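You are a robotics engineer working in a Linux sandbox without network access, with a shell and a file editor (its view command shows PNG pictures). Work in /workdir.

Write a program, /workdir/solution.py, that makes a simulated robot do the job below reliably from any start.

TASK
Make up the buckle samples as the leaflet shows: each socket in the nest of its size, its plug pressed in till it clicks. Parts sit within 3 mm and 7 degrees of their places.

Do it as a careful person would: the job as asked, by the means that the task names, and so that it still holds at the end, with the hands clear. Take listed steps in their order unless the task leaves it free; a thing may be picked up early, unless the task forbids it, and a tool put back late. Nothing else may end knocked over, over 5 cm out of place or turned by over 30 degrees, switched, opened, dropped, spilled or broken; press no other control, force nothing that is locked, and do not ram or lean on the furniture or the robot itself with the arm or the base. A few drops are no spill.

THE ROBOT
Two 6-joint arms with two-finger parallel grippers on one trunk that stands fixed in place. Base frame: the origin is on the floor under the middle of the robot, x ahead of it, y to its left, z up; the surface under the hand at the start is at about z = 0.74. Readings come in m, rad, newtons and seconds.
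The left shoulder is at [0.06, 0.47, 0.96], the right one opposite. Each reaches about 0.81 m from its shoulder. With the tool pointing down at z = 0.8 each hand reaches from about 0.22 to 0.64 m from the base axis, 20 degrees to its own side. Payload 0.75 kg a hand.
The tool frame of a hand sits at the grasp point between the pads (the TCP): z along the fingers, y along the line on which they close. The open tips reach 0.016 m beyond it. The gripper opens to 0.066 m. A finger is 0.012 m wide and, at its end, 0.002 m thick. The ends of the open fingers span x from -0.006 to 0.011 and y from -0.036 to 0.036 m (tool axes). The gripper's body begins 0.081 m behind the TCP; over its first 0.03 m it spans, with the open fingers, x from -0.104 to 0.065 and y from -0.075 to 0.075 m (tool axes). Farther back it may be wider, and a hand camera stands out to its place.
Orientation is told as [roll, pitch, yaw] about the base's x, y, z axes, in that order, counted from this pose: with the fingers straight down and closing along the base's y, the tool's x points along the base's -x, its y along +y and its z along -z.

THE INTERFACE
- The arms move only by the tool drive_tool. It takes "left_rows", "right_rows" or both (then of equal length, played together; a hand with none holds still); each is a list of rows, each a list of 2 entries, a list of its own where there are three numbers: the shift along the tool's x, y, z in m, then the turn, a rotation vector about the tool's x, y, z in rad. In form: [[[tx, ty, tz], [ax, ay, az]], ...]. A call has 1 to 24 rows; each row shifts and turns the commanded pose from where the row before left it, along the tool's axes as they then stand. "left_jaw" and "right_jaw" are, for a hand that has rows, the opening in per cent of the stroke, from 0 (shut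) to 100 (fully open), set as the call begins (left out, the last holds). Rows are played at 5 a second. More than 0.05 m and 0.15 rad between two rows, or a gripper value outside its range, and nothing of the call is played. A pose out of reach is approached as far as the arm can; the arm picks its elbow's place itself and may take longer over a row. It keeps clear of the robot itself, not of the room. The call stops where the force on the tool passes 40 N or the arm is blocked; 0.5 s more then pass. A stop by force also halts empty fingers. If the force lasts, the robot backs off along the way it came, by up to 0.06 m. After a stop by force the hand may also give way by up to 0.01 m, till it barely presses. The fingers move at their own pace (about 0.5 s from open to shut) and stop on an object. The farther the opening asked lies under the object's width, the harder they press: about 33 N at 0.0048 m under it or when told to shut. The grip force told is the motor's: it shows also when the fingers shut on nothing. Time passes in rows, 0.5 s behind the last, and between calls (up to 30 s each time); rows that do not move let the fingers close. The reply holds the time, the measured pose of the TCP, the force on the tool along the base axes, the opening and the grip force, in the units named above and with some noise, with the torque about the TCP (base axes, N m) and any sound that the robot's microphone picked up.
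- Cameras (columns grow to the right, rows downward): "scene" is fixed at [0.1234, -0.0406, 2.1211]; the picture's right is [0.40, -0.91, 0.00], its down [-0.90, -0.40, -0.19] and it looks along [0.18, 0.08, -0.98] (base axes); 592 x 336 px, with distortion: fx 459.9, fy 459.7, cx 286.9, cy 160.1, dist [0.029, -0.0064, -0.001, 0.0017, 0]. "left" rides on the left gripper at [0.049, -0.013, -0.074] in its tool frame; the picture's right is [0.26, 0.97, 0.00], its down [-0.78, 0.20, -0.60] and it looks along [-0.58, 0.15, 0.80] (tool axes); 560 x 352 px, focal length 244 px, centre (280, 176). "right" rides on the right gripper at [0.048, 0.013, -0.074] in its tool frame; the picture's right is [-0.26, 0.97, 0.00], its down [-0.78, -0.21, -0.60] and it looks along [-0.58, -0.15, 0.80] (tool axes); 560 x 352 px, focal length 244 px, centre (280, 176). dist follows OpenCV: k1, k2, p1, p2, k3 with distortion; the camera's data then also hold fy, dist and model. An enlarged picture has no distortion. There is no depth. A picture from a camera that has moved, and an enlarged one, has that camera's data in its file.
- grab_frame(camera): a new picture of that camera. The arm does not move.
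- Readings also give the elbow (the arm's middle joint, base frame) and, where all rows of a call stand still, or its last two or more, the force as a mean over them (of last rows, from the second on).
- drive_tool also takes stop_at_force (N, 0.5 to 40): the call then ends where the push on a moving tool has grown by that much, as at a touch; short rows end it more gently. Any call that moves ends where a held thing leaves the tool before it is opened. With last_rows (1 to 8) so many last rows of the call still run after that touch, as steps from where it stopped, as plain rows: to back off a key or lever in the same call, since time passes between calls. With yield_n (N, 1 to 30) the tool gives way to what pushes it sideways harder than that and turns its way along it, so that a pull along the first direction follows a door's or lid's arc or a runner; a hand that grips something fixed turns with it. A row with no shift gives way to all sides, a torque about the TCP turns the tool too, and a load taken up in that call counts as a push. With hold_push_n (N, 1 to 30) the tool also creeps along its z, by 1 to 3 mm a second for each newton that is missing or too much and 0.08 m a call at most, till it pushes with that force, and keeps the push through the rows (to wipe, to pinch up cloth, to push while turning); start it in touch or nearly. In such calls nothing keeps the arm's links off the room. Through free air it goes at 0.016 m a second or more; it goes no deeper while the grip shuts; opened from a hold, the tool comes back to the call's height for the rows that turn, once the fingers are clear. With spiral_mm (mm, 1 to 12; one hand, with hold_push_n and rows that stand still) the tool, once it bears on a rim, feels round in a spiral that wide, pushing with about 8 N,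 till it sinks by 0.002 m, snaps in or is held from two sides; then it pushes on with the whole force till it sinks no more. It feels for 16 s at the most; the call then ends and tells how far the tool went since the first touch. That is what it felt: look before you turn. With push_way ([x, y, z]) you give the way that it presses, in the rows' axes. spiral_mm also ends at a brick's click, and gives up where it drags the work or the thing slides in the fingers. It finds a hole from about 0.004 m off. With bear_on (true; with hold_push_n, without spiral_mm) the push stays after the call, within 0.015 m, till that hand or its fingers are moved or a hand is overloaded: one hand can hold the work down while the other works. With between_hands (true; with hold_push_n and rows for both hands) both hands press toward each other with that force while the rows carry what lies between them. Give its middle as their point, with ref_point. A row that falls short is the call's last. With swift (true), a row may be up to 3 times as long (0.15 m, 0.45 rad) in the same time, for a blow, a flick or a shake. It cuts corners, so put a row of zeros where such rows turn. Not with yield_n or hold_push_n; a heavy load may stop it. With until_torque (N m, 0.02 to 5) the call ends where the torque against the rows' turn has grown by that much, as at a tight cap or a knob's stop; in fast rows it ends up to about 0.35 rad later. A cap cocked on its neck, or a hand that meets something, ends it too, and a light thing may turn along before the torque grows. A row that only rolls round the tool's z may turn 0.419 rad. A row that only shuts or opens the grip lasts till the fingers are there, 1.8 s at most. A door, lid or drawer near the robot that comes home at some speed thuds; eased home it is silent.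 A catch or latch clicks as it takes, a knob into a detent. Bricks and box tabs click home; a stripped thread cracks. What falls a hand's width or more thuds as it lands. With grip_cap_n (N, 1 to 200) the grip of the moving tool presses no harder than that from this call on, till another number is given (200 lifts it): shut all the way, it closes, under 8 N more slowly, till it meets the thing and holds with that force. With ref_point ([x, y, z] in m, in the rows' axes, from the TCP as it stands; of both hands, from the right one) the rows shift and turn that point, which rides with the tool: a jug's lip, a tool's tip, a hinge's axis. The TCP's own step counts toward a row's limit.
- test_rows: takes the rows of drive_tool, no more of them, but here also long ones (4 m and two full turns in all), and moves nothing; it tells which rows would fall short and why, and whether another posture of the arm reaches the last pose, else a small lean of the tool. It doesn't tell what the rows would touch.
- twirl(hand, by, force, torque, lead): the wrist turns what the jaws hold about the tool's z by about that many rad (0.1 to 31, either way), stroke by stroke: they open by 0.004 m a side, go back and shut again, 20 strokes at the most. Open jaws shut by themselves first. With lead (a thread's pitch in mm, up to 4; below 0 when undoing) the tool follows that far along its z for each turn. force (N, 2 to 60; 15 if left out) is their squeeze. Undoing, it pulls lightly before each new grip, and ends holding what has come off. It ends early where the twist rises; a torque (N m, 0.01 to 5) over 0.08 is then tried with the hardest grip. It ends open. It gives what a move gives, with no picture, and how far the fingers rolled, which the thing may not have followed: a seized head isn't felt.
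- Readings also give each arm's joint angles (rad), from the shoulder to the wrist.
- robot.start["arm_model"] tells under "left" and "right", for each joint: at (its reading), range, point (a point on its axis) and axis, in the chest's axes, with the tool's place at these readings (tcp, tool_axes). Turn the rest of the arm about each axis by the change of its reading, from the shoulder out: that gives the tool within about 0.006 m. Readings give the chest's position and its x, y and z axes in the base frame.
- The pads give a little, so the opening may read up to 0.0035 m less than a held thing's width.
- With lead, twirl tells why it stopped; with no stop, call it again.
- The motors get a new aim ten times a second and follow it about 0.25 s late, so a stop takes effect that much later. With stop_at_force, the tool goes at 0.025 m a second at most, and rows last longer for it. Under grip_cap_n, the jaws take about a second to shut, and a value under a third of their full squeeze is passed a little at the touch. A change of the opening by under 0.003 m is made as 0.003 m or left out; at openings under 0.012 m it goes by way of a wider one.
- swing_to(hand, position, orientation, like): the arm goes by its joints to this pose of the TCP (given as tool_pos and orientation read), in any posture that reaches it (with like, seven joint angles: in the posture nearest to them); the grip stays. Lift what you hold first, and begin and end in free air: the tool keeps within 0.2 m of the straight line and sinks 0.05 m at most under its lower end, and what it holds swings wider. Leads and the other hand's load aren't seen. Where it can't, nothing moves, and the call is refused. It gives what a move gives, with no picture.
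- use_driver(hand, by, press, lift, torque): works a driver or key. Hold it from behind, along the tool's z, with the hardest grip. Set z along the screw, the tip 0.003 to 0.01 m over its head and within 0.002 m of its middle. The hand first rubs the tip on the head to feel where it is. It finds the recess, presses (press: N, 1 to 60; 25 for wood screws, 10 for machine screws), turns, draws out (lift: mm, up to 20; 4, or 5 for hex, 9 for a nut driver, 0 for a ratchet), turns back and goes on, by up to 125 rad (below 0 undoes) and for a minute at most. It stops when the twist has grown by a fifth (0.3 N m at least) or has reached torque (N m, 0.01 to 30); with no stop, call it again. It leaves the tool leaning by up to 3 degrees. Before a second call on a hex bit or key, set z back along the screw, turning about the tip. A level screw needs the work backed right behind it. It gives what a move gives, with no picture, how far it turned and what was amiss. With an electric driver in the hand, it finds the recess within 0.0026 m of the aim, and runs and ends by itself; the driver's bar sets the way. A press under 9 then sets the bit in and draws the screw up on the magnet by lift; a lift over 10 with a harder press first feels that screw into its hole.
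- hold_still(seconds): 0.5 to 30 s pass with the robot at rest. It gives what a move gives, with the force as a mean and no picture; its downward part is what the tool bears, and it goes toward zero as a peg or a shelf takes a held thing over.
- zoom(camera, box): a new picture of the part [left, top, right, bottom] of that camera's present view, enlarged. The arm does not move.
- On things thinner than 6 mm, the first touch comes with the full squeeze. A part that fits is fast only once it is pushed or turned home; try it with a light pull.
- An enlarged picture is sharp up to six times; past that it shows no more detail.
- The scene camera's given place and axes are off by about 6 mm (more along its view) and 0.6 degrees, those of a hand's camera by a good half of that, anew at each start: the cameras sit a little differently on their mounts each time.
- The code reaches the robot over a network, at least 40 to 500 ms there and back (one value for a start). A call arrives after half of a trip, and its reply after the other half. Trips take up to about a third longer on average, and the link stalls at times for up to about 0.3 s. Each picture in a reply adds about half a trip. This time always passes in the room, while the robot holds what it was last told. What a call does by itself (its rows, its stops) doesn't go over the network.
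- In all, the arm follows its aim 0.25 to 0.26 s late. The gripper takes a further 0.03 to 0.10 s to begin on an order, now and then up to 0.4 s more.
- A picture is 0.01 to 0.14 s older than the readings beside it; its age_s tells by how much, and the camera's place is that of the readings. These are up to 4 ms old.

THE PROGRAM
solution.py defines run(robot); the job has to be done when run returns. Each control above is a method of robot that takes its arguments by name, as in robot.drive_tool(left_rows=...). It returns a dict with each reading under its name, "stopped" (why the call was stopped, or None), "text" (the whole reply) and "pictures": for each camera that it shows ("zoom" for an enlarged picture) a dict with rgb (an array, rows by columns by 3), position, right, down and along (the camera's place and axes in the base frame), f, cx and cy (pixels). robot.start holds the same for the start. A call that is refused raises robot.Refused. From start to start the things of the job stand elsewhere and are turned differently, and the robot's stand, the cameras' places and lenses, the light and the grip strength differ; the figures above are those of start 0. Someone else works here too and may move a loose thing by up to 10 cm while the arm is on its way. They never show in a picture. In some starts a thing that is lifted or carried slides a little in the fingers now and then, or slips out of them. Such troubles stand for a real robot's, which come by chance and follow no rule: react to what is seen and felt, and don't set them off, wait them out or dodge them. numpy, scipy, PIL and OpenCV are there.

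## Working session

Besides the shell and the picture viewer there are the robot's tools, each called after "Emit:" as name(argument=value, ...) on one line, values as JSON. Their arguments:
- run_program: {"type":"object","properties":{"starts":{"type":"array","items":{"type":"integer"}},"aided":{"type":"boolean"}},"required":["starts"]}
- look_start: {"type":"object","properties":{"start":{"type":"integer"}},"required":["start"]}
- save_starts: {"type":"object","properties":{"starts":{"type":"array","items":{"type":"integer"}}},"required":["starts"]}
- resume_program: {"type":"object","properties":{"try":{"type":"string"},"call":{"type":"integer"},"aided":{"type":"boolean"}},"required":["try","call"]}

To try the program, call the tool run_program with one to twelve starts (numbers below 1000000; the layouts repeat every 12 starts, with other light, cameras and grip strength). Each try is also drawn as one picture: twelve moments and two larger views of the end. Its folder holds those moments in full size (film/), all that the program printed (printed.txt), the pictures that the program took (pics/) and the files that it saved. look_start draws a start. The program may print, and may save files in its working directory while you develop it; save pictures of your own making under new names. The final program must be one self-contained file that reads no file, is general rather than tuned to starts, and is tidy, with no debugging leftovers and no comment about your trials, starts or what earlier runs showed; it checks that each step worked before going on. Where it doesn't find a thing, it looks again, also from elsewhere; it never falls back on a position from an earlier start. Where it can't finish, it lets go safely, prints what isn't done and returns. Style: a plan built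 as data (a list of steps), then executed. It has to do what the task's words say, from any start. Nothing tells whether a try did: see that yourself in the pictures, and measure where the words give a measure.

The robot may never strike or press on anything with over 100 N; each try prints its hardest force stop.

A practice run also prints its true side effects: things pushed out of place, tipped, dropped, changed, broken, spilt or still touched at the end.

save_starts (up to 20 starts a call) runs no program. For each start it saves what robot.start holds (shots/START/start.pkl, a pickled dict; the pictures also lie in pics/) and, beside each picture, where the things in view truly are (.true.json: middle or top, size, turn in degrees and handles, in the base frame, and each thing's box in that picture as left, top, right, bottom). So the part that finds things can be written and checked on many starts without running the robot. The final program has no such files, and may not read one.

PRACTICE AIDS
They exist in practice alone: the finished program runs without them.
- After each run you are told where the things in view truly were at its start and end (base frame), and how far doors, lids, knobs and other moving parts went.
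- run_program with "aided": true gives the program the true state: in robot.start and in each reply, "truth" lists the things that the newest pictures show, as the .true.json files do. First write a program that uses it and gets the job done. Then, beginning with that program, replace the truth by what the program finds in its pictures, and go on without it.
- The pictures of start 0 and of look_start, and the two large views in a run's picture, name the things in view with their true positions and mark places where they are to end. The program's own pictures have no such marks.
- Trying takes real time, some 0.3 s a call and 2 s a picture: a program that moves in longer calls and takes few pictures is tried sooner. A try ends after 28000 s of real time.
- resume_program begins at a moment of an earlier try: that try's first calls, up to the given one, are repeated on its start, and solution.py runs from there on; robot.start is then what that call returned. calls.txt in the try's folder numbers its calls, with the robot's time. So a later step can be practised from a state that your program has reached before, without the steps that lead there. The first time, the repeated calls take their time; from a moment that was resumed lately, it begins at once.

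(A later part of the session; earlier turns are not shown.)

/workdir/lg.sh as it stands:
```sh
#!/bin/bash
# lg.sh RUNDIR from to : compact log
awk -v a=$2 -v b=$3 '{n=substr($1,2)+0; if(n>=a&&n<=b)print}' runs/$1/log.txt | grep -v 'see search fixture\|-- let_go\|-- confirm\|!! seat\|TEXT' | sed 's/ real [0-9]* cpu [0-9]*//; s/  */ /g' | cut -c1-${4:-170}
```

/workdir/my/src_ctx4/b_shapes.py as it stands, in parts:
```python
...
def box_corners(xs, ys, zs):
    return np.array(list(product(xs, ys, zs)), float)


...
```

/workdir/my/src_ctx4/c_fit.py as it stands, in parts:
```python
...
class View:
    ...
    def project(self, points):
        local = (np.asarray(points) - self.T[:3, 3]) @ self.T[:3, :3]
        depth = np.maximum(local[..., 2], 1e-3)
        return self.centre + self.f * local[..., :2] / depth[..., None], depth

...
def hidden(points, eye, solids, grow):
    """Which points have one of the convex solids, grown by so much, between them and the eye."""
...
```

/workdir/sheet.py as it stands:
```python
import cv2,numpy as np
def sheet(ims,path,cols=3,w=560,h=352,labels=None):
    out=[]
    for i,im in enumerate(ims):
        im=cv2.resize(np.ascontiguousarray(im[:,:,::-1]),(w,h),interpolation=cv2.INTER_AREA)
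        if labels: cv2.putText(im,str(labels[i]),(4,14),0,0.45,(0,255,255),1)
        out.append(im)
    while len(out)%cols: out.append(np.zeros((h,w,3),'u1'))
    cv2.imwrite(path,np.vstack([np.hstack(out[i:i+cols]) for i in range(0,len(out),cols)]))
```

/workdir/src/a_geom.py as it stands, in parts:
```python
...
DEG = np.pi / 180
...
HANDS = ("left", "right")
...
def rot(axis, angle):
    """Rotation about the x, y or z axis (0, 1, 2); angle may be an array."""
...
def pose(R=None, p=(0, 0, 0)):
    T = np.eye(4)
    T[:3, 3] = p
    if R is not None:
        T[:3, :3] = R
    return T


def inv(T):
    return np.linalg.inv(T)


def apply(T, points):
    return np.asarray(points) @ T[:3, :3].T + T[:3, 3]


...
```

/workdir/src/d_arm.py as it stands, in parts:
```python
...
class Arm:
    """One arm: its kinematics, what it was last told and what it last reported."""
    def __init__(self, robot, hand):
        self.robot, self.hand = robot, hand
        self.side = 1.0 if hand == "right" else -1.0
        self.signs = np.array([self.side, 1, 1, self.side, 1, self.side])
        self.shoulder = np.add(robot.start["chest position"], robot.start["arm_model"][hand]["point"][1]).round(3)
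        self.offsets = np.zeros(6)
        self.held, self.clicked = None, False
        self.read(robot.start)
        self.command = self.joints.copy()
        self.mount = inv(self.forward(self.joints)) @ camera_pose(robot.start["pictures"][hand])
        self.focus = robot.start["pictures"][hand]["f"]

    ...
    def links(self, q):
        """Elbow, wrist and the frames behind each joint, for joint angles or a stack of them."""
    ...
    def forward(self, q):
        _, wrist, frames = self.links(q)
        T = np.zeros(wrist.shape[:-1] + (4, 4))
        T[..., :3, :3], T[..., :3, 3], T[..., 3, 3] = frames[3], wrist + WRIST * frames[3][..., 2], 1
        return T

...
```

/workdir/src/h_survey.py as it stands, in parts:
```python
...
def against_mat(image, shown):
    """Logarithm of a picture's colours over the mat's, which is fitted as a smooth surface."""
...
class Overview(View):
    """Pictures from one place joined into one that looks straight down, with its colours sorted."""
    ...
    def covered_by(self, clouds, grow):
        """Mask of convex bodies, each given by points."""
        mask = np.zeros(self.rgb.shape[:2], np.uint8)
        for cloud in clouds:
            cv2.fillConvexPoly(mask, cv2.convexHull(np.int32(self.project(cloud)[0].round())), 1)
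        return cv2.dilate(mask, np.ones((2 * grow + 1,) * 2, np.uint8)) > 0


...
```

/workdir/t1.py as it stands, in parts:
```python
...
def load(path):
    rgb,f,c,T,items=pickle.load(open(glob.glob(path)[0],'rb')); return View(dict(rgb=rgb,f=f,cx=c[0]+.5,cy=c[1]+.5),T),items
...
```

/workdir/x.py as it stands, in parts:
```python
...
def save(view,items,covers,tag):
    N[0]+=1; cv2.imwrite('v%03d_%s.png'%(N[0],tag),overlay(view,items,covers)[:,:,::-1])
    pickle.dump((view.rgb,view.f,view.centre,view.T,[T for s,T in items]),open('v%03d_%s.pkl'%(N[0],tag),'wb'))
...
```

```bash
cd /workdir; python3 - <<'E'
import cv2,numpy as np
a=cv2.imread('runs/050_start26/v001_top.jpg'); b=cv2.imread('runs/050_start35/v001_top.jpg')
ims=[cv2.imread(f'shots/{n}/pics/000_scene.png') for n in (171,153)]+[cv2.imread('runs/050_start35/pics/000_scene.png'),cv2.imread('runs/050_start28/pics/000_scene.png')]
top=np.hstack([cv2.resize(x,(750,381),interpolation=cv2.INTER_AREA) for x in (a,b)])
r=[cv2.resize(x,(750,426),interpolation=cv2.INTER_CUBIC) for x in ims]
cv2.imwrite('my/a.png',np.vstack([top,np.hstack(r[:2]),np.hstack(r[2:])]))
E
```

```text
(no output)
```

View /workdir/my/a.png

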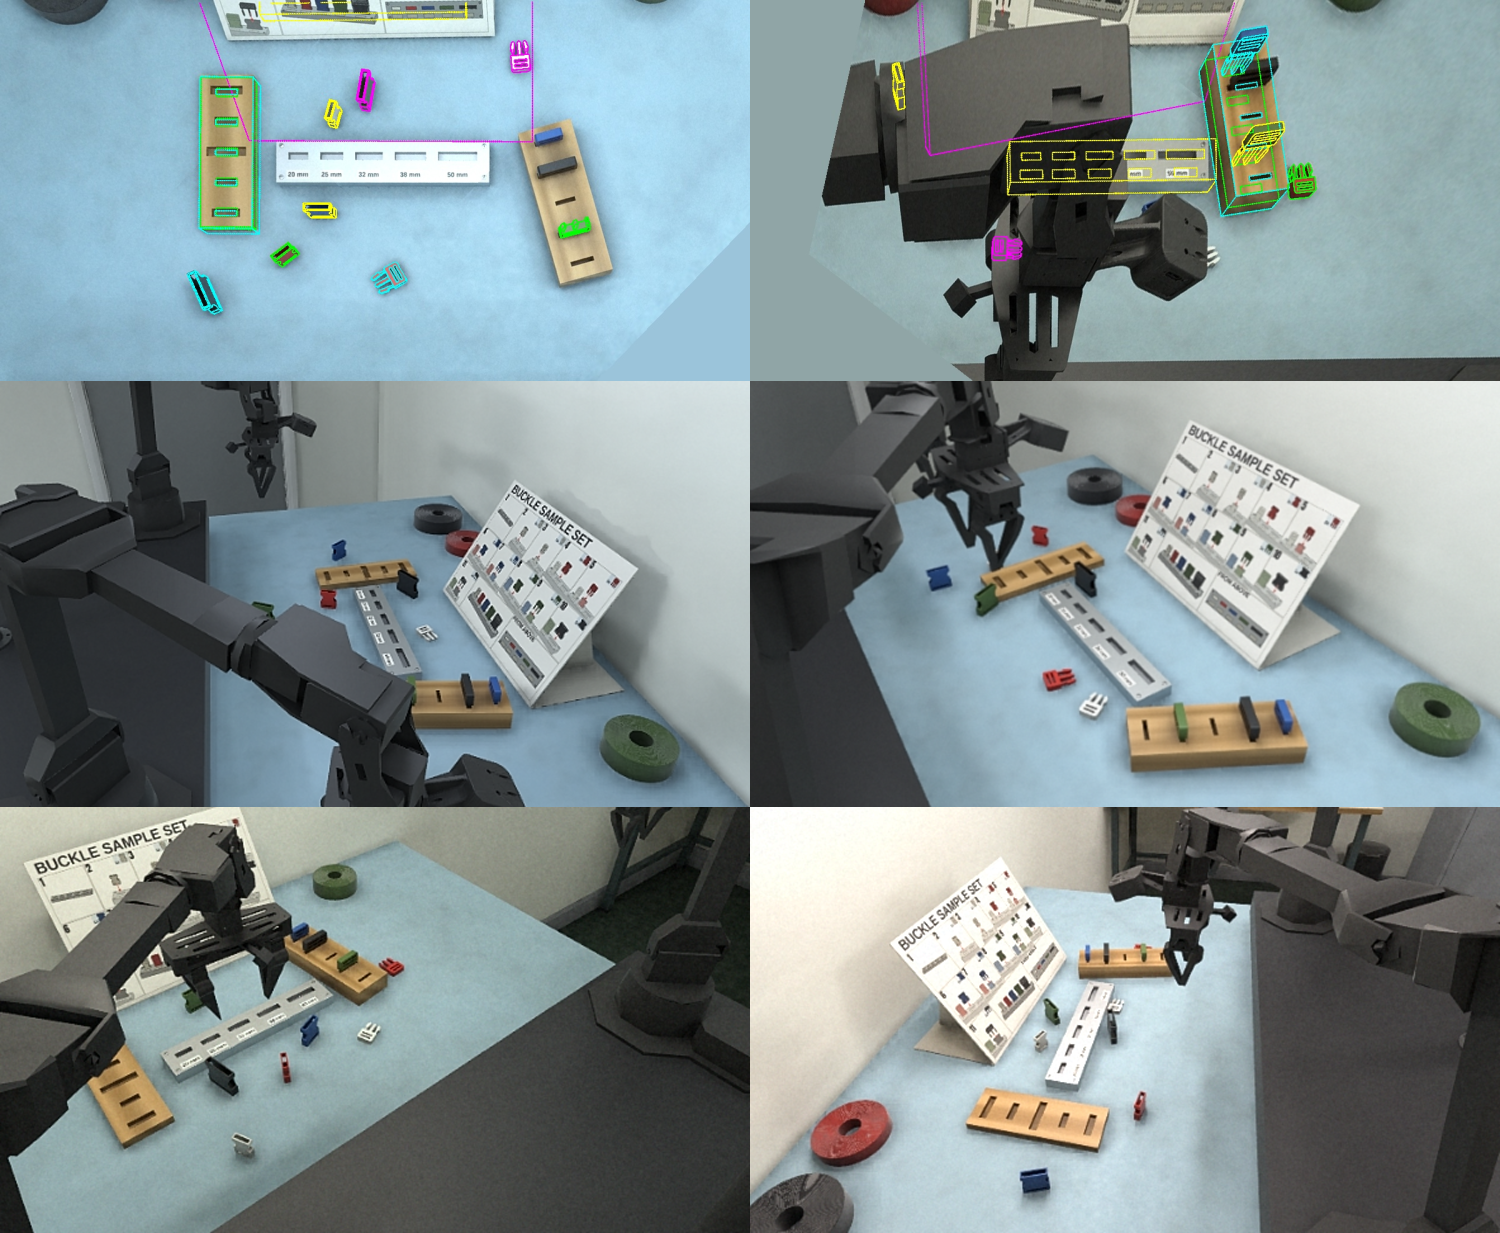

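```bash
cd /workdir; cat > ld.py <<'E'
from dev import *
def load_pics(folder,first=0,last=10**9):
    out=[]
    for f in sorted(glob.glob(folder+'/pics/*_zoom.json')):
        n=int(os.path.basename(f)[:3])
        if first<=n<=last:
            d=json.load(open(f)); d['rgb']=cv2.imread(f[:-4]+'png')[:,:,::-1].copy(); d['n']=n; out.append(d)
    return out
def first_tiles(folder):
    P=load_pics(folder,0,30); out=[P[0]]
    for p in P[1:]:
        if p['position']!=P[0]['position'] or p['f']==P[0]['f']: break
        out.append(p)
    return out
PAL={'red':(255,0,0),'wood':(200,140,60),'green':(0,200,0),'blue':(0,0,255),'black':(0,0,0),'white':(255,255,255)}
def maskpic(v):
    im=np.full(v.rgb.shape,110,np.uint8)
    for k,m in v.masks.items(): im[m]=PAL[k]
    return im
E
python3 - <<'E'
from ld import *
ims=[]
for r in ('050_start26','050_start28'):
    P=first_tiles('runs/'+r); print(len(P),[p['f'] for p in P[:2]],P[1]['rgb'].shape)
    v=Overview(P,np.eye(4)); ims+=[v.rgb,maskpic(v)]
    for xy in [(0.533,0.0),(0.52,-0.14),(0.6,-0.05),(0.65,-0.1),(0.4,-0.1),(0.3,0.1)]:
        u,w=v.project([*xy,0.76])[0].astype(int); print(xy,v.smooth[w,u])
sheet(ims,'my/a.png',cols=2,w=750,h=381)
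E
./lg.sh 050_start28 0 130 150 | cut -c1-150 | grep -v home_in | head -70
```

```text
7 [464.7, 1335.3] (335, 592, 3)
(0.533, 0.0) [242.148 253.755 254.738]
(0.52, -0.14) [253.779 255.    255.   ]
(0.6, -0.05) [164.737 213.142 237.93 ]
(0.65, -0.1) [168.669 218.67  245.709]
(0.4, -0.1) [174.719 222.893 244.812]
(0.3, 0.1) [161.167 205.96  229.519]
3 [353.8, 650.0] (335, 592, 3)
(0.533, 0.0) [89.424 87.974 84.442]
(0.52, -0.14) [163.557 159.451 154.984]
(0.6, -0.05) [39.025 51.763 25.611]
(0.65, -0.1) [244.006 231.257 217.924]
(0.4, -0.1) [209.004 231.695 239.941]
(0.3, 0.1) [200.679 223.253 232.949]
c8 v1 stock t7.3 missing ['red plug'] low []
c10 v2 calibrate_mount fit fingers 0.55 99 [0.5 -0.0 0.6 | 0.0 -0.0 -0.0]
c10 v3 calibrate_mount fit fingers 0.97 106 [-2.2 2.4 6.5 | 0.1 -0.0 -0.3]
c10 v4 calibrate_mount fit fingers 0.97 106 [-2.2 2.4 6.5 | 0.1 -0.0 -0.3]
c10 v5 calibrate_mount search fingers 0.97 106 [-2.2 2.4 6.5 | 0.1 -0.0 -0.3]
c21 v9 calibrate_mount fit fingers 0.98 95 [3.3 -1.7 -2.5 | -0.1 0.0 0.2]
c21 v10 calibrate_mount fit fingers 0.98 95 [3.3 -1.7 -2.5 | -0.1 0.0 0.2]
c21 v11 calibrate_mount fit fingers 0.98 95 [3.3 -1.7 -2.5 | -0.1 0.0 0.2]
c21 v12 calibrate_mount search fingers 0.98 95 [3.3 -1.7 -2.5 | -0.1 0.0 0.2]
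c28 offsets [[-16.0, -0.0, 1.0, 22.0, -20.0, 9.0], [29.0, 5.0, -3.0, -71.0, -5.0, -5.0]] [ 0.5324 -0.0014 0.751 ]
c28 -- clear_way
c31 v16 stock t6.6 missing ['red plug'] low []
c31 -- seat white socket
c34 v17 stock t7.7 missing ['red plug'] low []
c34 PICK white socket left E skew0 op+12 [35 lo q 1.04 0.91 0.37 0.66 -0.62] [35 lo q 0.76 1.42 0.74 0.62 -1.30] c0.5 t0.0 at [0.608 0.065 0.76 ] up 2
c37 v18 see search white socket 0.82 341 [-1.6 -2.3 -0.8 | 0.0 -0.0 -2.1]
c37 -- take
c39 v19 see search white socket 0.80 344 [-0.3 -0.3 0.1 | 0.0 0.1 -0.0]
c45 !! take Setback the left hand did not get round the white socket
c45 !! move Setback the left hand did not get round the white socket
c45 -- recover
c46 jaws 50.1 -> 50.0, 0 N
c47 -- seat white socket
c54 v20 stock t8.0 missing ['white plug', 'red plug'] low []
c54 PICK white socket right Z skew13 op+0 [5 hi q 1.04 0.86 0.04 1.32 0.50] slide to [ 0.456 -0.093 0.751] c6.3 t0.0 at [ 0.483 -0.101 0.745] up 1
c56 v21 see search white socket 0.44 280 [-0.8 -0.8 3.1 | -0.1 -2.0 -0.1]
c56 v22 see search white socket 0.28 217 [-9.0 -0.0 5.8 | -0.1 1.7 -0.2]
c56 v23 see search white socket 0.32 280 [0.4 -0.4 0.7 | -0.0 -0.6 0.0]
c56 v24 see search white socket 0.31 272 [-5.9 0.9 -4.3 | 0.1 -2.4 -0.2]
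c56 !! move Setback the white socket is no longer where it was
c56 -- recover
c57 jaws 73.9 -> 65.9, 0 N
c58 -- seat white socket
c63 v25 stock t6.7 missing ['white plug', 'red plug'] low []
c63 PICK white socket right E skew3 op+0 [0 hi q 0.97 0.99 0.00 1.18 -0.86] slide to [ 0.457 -0.093 0.751] c6.5 t0.0 at [ 0.483 -0.101 0.745] up 1
c65 v26 see search white socket 0.38 346 [-0.6 -0.4 -1.8 | 0.0 -2.6 -0.1]
c65 v27 see search white socket 0.39 190 [-8.9 -1.1 11.2 | -0.2 -1.6 -0.2]
c65 v28 see search white socket 0.29 288 [-0.1 0.6 -1.0 | -0.0 1.3 -0.1]
c65 v29 see search white socket 0.33 159 [-8.1 1.7 -5.5 | 0.3 5.6 -0.3]
c65 !! move Setback the white socket is no longer where it was
c65 -- recover
c66 jaws 73.9 -> 65.9, 0 N
c67 -- seat white socket
c72 v30 stock t7.0 missing ['red plug'] low []
c72 PICK white socket left E skew0 op+12 [35 lo q 1.03 0.91 0.37 0.66 -0.62] [35 lo q 0.76 1.42 0.74 0.62 -1.30] c1.5 t0.0 at [0.608 0.065 0.76 ] up 2
c75 v31 see search white socket 0.81 342 [-1.1 -1.8 -0.4 | 0.0 -0.0 -2.0]
c75 -- take
c77 v32 see search white socket 0.81 344 [-0.1 -0.8 0.4 | 0.0 0.1 -0.0]
c81 jaws 0.0 -> 29.4, 33 N
c83 v33 see_held fit white socket 0.76 302 [0.1 -0.3 0.3 | 0.1 0.1 0.2]
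c83 v34 see_held search white socket 0.76 302 [0.1 -0.4 0.2 | 0.2 0.1 0.3]
c83 TILT white socket est 0.9 true 1
c83 -- insert
c87 v35 see_held fit white socket 0.75 303 [-0.1 0.1 0.0 | -0.0 -0.1 0.1]
c87 v36 see_held search white socket 0.75 303 [-0.1 0.1 0.0 | -0.1 -0.2 0.2]
c87 TILT white socket est 4.7 true 5
c90 v38 see_held fit white socket 0.77 301 [-0.1 0.1 0.1 | -0.2 -0.1 0.2]
c90 v39 see_held search white socket 0.78 301 [-0.0 0.0 0.0 | -0.1 -0.2 0.3]
c90 TILT white socket est 4.9 true 5
c96 forced [ 2. -0. -3.] miss [ -0.4 0.3 -10.4] read [-5.4, 2.6, 4.5] 
c96 ENTER True slant 5
c97 forced [-0. -0. -4.] miss [ 0. 2. -12.8] read [-1.5, -0.4, 12.2] 
c98 forced [ -0. -0. -10.] miss [ 0.1 1.5 -12.6] read [4.8, -4.3, 5.6] 
c99 PRESSED True
c100 TRUE white socket [0.542 0.131 0.77 ] -90.0 tilt 0
c100 jaws 37.4 -> 37.3, 0 N
c103 v42 see search white socket 0.72 235 [-0.4 0.3 -0.7 | -0.3 0.0 -0.2]
c103 -- seat white plug
c103 -- seat white socket
c109 v43 stock t5.0 missing ['red plug'] low []
```

View /workdir/my/a.png

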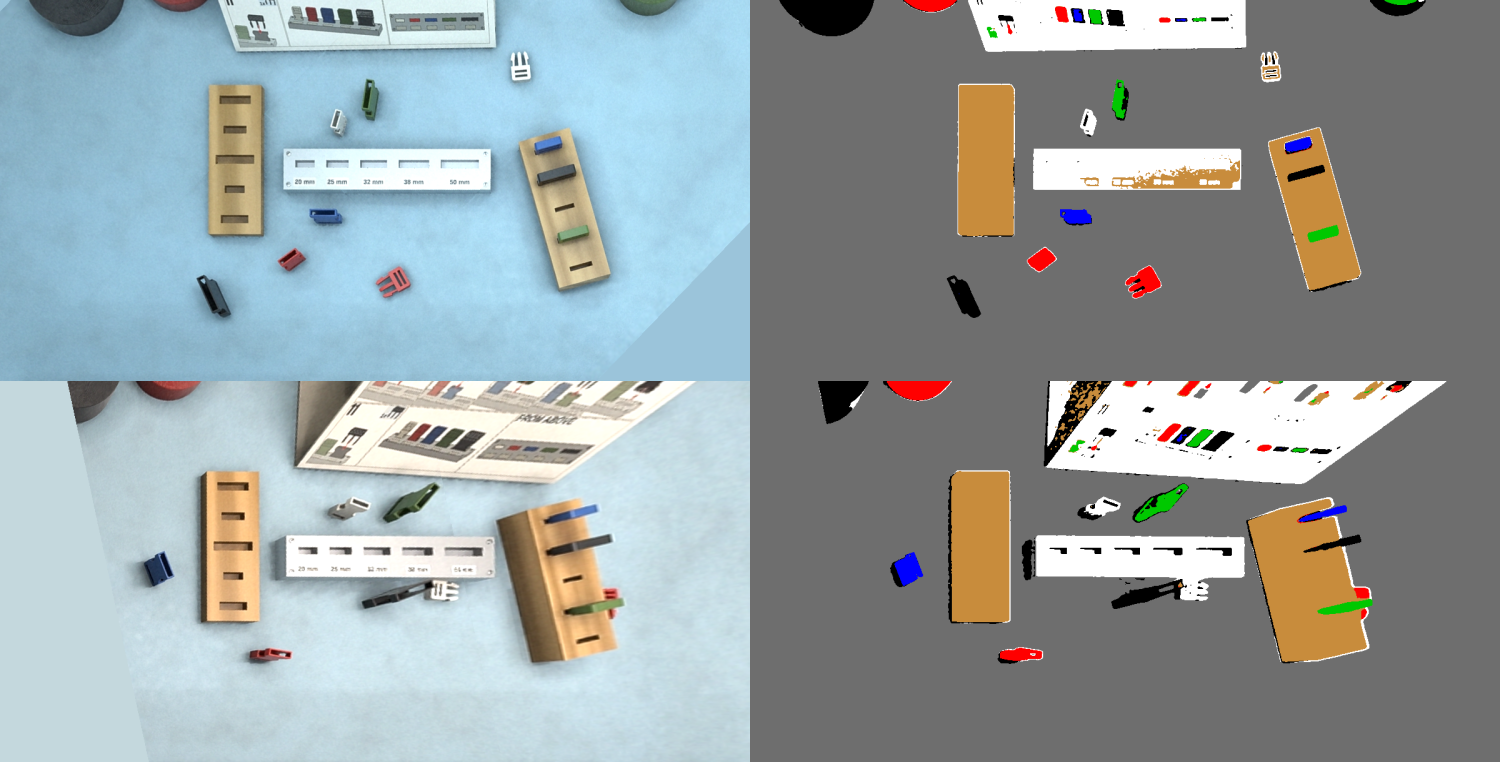

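```bash
cd /workdir; python3 -c "
import json;d=json.load(open('shots/100/pics/000_scene.true.json'))
for t in (d['things'] if isinstance(d,dict) else d): print(t)
" | cut -c1-260 | sed -n '1,4p;11,22p'; cat shots/100/pics/000_scene.json
```

```text
{'name': 'white buckle socket', 'centre': [0.609, 0.065, 0.76], 'size': [0.03, 0.011, 0.04], 'yaw': -110.0, 'tilt': 0, 'foot_top_z': [0.74, 0.78], 'box': [321, 137, 326, 152]}
{'name': 'red buckle socket', 'centre': [0.377, 0.191, 0.761], 'size': [0.035, 0.011, 0.042], 'yaw': -99.0, 'tilt': 0, 'foot_top_z': [0.74, 0.782]}
{'name': 'blue buckle socket', 'centre': [0.51, 0.368, 0.762], 'size': [0.042, 0.012, 0.045], 'yaw': -158.0, 'tilt': 0, 'foot_top_z': [0.74, 0.785], 'box': [256, 85, 267, 102]}
{'name': 'green buckle socket', 'centre': [0.617, -0.029, 0.764], 'size': [0.048, 0.012, 0.047], 'yaw': -41.0, 'tilt': 0, 'foot_top_z': [0.74, 0.787], 'box': [331, 158, 349, 173]}
{'name': 'socket holder', 'centre': [0.551, 0.245, 0.748], 'size': [0.084, 0.24, 0.016], 'yaw': -90.0, 'tilt': 0, 'foot_top_z': [0.74, 0.756], 'box': [255, 96, 321, 134]}
{'name': 'plug holder', 'centre': [0.495, -0.267, 0.758], 'size': [0.084, 0.24, 0.036], 'yaw': -77.0, 'tilt': 0, 'foot_top_z': [0.74, 0.776], 'box': [296, 211, 389, 295]}
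{"position": [0.2479, -0.4966, 1.612], "right": [0.9159, -0.4014, 0.0], "down": [-0.3275, -0.7474, -0.578], "along": [0.232, 0.5294, -0.816], "f": 330.7, "cx": 286.9, "cy": 160.1, "fy": 330.5, "dist": [0.029, -0.0064, -0.001, 0.0017, 0], "model": "radial", "age_s": 0.045}
```

```bash
cd /workdir; cat > cs.py <<'E'
from ld import *
from PIL import Image
rows={}
def undist(p):
    K=np.array([[p['f'],0,p['cx']-.5],[0,p.get('fy',p['f']),p['cy']-.5],[0,0,1]])
    return dict(p,rgb=cv2.undistort(p['rgb'],K,np.array(p.get('dist',[0]*5),float)))
for f in sorted(glob.glob('shots/*/start.pkl'),key=lambda f:int(f.split('/')[1])):
    n=int(f.split('/')[1]); p=undist(pickle.load(open(f,'rb'))['pictures']['scene'])
    try: v=Overview([p],np.eye(4))
    except Exception as e: print(n,e); continue
    L=against_mat(v.smooth,np.ones(v.rgb.shape[:2],bool)&(v.smooth.mean(2)>70)); r,g,b=np.moveaxis(L,2,0); F=np.dstack([r-g,b-g,(r+g+b)/3])
    y0={1:-.05,9:-.05,10:-.05,5:.05,7:.05,11:.05,8:.20}.get(n%12,0)
    def patch(T,half):
        m=v.covered_by([apply(T,box_corners((-half[0],half[0]),(-half[1],half[1]),[0]))],0)&(F[...,2]>-0.6)&(np.hypot(F[...,0],F[...,1])>0.05)
        return np.median(F[m],0) if m.sum()>1500 else None
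    out={'fix':patch(pose(p=(0.533,y0,.762)),(.02,.14))}
    tr=json.load(open(f'shots/{n}/pics/000_scene.true.json')); tr=tr['things'] if isinstance(tr,dict) else tr
    for t in tr:
        if 'holder' in t['name']: out[t['name']]=patch(pose(rot(2,t['yaw']*DEG),(*t['centre'][:2],t['foot_top_z'][1])),(.025,.1))
    out['leaf']=patch(pose(p=(0.76,y0*0,.8)),(.03,.1))
    m=v.covered_by([np.array([[.3,-.2,.76],[.7,-.2,.76],[.7,.2,.76],[.3,.2,.76]])],0)&(np.abs(L).max(2)<.1)
    out['mat']=np.median(v.smooth[m],0)
    rows[n]=out
pickle.dump(rows,open('my/cs.pkl','wb'))
im=np.full((600,1400,3),255,np.uint8)
for n,o in rows.items():
    for k,c in (('fix',(255,0,0)),('socket holder',(200,120,0)),('plug holder',(200,120,0)),('leaf',(0,160,0))):
        if o.get(k) is not None:
            w,cd,l=o[k]; cv2.circle(im,(int(50+w*1000),int(100-cd*600)),3,c,-1); cv2.circle(im,(int(750+np.hypot(w,cd)*700),int(300-l*400)),3,c,-1)
for a in np.arange(0,.7,.1): cv2.putText(im,'%.1f'%a,(int(50+a*1000),595),0,.4,(0,0,0)); cv2.putText(im,'%.1f'%-a,(0,int(100+a*600)),0,.4,(0,0,0))
for a in np.arange(0,.9,.1): cv2.putText(im,'%.1f'%a,(int(750+a*700),595),0,.4,(0,0,0))
for a in np.arange(-.6,.7,.1): cv2.putText(im,'%.1f'%a,(715,int(300-a*400)),0,.4,(0,0,0))
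Image.fromarray(im).save('my/a.png')
M=np.array([o['mat'] for o in rows.values()]); print(np.percentile(M,[0,5,25,50,75,95,100],axis=0))
print('bright',[(n,o['mat'].astype(int).tolist()) for n,o in rows.items() if o['mat'].max()>228])
print('dark',[(n,o['mat'].astype(int).tolist()) for n,o in rows.items() if o['mat'].max()<150])
print('lowfix',sorted([(round(float(2*o['fix'][0]-o['fix'][1]+.5*max(0,o['fix'][2])),2),n) for n,o in rows.items() if o['fix'] is not None])[:12])
print('highfix',sorted([(round(float(np.hypot(*o['fix'][:2])),2),n) for n,o in rows.items() if o['fix'] is not None])[-12:])
E
python3 cs.py
```

```text
[[126.709 149.715 156.017]
 [132.797 155.06  162.65 ]
 [140.639 162.891 173.985]
 [149.494 169.742 179.38 ]
 [162.018 188.168 197.912]
 [181.956 210.631 221.805]
 [214.229 236.353 247.198]]
bright [(9, [190, 215, 229]), (102, [204, 233, 243]), (152, [183, 210, 230]), (164, [214, 236, 247])]
dark []
lowfix [(0.3, 164), (0.35, 153), (0.35, 169), (0.36, 102), (0.37, 103), (0.37, 142), (0.37, 171), (0.38, 8), (0.39, 101), (0.39, 119), (0.39, 179), (0.4, 9)]
highfix [(0.16, 148), (0.16, 151), (0.16, 152), (0.16, 153), (0.16, 158), (0.16, 162), (0.16, 170), (0.16, 171), (0.16, 174), (0.16, 178), (0.17, 11), (0.2, 125)]
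```

View /workdir/my/a.png

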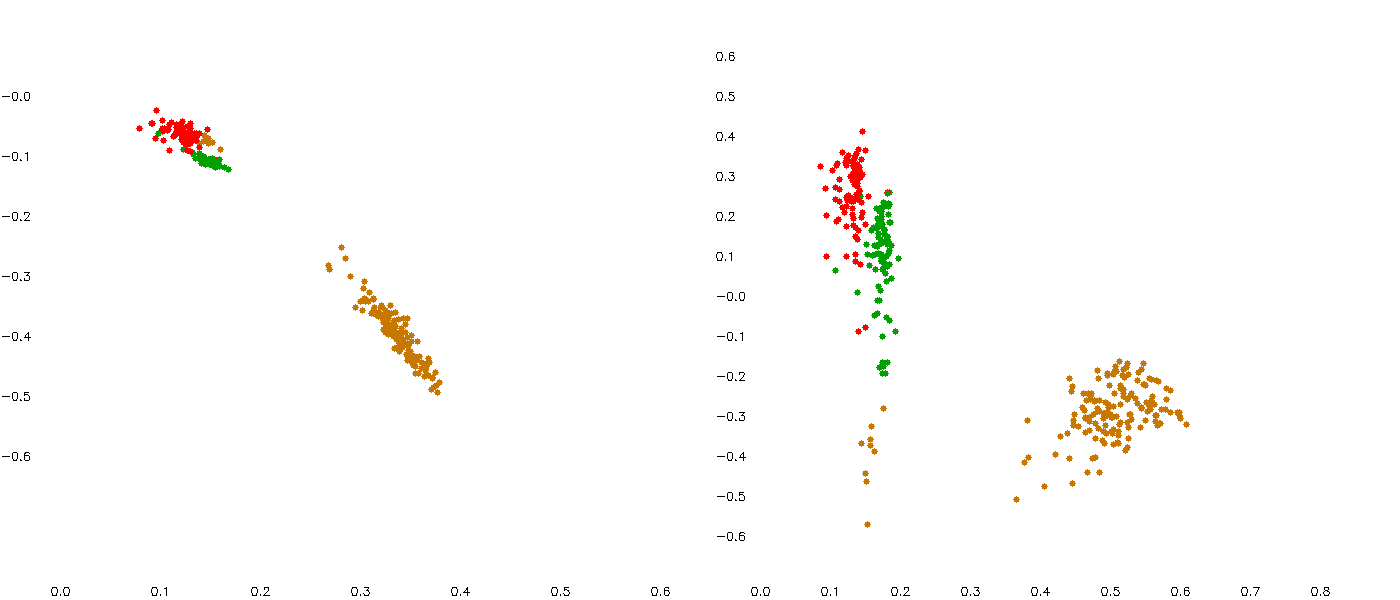

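```bash
cd /workdir; cp -r src my/src_050; cat > /tmp/pk.py <<'E'
from ld import *
class R:
    def __init__(s,st): s.start=st
st=pickle.load(open('shots/100/start.pkl','rb')); arms=[Arm(R(st),h) for h in HANDS]
def box_solid(T,*spans):
    low,high=np.transpose(spans); return np.c_[np.vstack([np.eye(3),-np.eye(3)]),np.r_[-high,low]]@inv(T)
def solids(a,q):
    elbow,_,(turret,forearm,_,_)=a.links(q)
    return [box_solid(pose(turret@rot(1,q[1]),a.shoulder),(-.05,.1),(-.06,.06),(0,.33)),box_solid(pose(forearm,elbow),(-.06,.06),(-.055,.055),(-.04,.33)),box_solid(a.forward(q),(-.12,.07),(-.08,.08),(-.2,.02))]
spots=np.array(list(product(np.arange(.24,.75,.03),np.arange(-.42,.47,.03),[.75])))
eyes=[np.array(pickle.load(open(f,'rb'))['pictures']['scene']['position']) for f in glob.glob('shots/*/start.pkl')]
eyes+=[np.array(e) for e in [(-0.19,0.35,1.51),(-0.19,-0.35,1.51),(0.3,.71,1.41),(-.25,0,1.45),(-.1,.7,1.5),(-.1,-.6,1.4),(0,-.9,1.45),(-.2,.15,1.7),(-.2,.55,1.7),(0.05,.6,1.45),(-.3,.4,1.4)]]
C=[(t,*f) for f in ((-.5,2.0,0,1.64,0),(-1.1,2.6,0,1.2,0)) for t in (1.57,2.3,0.8,0,-.8,-1.57)]
for c in C[::6]: print(arms[1].forward(np.array(c))[:3,3],arms[1].links(np.array(c))[:2])
print('        ',' '.join('%5.1f'%c[0] for c in C))
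for e in eyes:
    for a in arms:
        r=[hidden(spots,e,solids(a,np.array(c)*[a.side,1,1,1,1,1]),0).mean() for c in C]
        if r[0]>0.015: print(e.round(2),a.hand[0],' '.join('%5.2f'%x for x in r))
E
PYTHONPATH=. python3 /tmp/pk.py
```

```text
Traceback (most recent call last):
  File "/tmp/pk.py", line 1, in <module>
    from ld import *
  File "/workdir/ld.py", line 1, in <module>
    from dev import *
  File "/workdir/dev.py", line 3, in <module>
    for _f in sorted(glob.glob('/workdir/src/*.py')): exec(compile(open(_f).read(),_f,'exec'))
                                                      ~~~~^^^^^^^^^^^^^^^^^^^^^^^^^^^^^^^^^^^^
  File "/workdir/src/a_geom.py", line 7, in <module>
    import cv2
ModuleNotFoundError: No module named 'cv2'
```

```bash
cd /workdir; cp /tmp/pk.py pk.py; python3 pk.py
```

```text
[ 0.06  -0.262  1.073] (array([ 0.06 , -0.562,  1.252]), array([ 0.06 , -0.262,  1.273]))
[ 0.06  -0.326  0.99 ] (array([ 0.06 , -0.71 ,  1.149]), array([ 0.06 , -0.411,  1.17 ]))
           1.6   2.3   0.8   0.0  -0.8  -1.6   1.6   2.3   0.8   0.0  -0.8  -1.6
[-0.05  0.05  2.07] l  0.02  0.00  0.14  0.00  0.00  0.00  0.00  0.00  0.05  0.00  0.00  0.00
[-0.05 -0.23  2.05] r  0.02  0.00  0.18  0.00  0.00  0.00  0.01  0.00  0.05  0.00  0.00  0.00
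[-0.07  0.21  2.04] l  0.04  0.00  0.20  0.02  0.00  0.01  0.01  0.00  0.06  0.01  0.00  0.00
[-0.08 -0.17  2.05] l  0.02  0.00  0.06  0.00  0.00  0.00  0.00  0.00  0.03  0.00  0.00  0.00
[-0.08 -0.17  2.05] r  0.04  0.00  0.17  0.00  0.00  0.00  0.01  0.00  0.05  0.00  0.00  0.00
[-0.07 -0.78  2.  ] r  0.08  0.08  0.29  0.33  0.11  0.05  0.02  0.03  0.08  0.12  0.05  0.01
[-0.19  0.35  1.51] l  0.83  0.40  0.33  0.04  0.18  0.34  0.27  0.10  0.28  0.06  0.07  0.43
[-0.19 -0.35  1.51] r  0.80  0.37  0.30  0.02  0.15  0.31  0.24  0.08  0.25  0.03  0.05  0.40
[-0.25  0.    1.45] l  0.20  0.00  0.06  0.00  0.00  0.00  0.06  0.00  0.04  0.00  0.00  0.12
[-0.25  0.    1.45] r  0.17  0.00  0.04  0.00  0.00  0.00  0.04  0.00  0.02  0.00  0.00  0.09
[-0.1  0.7  1.5] l  0.97  1.00  0.65  0.92  0.97  1.00  0.49  0.50  0.51  0.59  0.49  0.50
[-0.1 -0.6  1.4] r  1.00  1.00  0.83  0.98  0.99  1.00  0.95  0.72  0.68  0.58  0.67  0.92
[ 0.   -0.9   1.45] r  0.33  0.66  0.42  0.70  0.99  0.74  0.24  0.78  0.44  0.75  0.67  0.28
[-0.2   0.15  1.7 ] l  0.25  0.00  0.25  0.00  0.00  0.05  0.08  0.00  0.09  0.00  0.00  0.11
[-0.2   0.15  1.7 ] r  0.05  0.00  0.03  0.00  0.00  0.00  0.01  0.00  0.01  0.00  0.00  0.02
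[-0.2   0.55  1.7 ] l  0.65  0.33  0.50  0.27  0.29  0.36  0.20  0.12  0.26  0.19  0.12  0.27
[0.05 0.6  1.45] l  0.33  0.57  0.62  0.97  0.68  0.34  0.10  0.12  0.34  0.36  0.16  0.06
[-0.3  0.4  1.4] l  0.71  0.98  0.23  0.06  0.35  0.34  0.45  0.46  0.33  0.09  0.57  0.69
```

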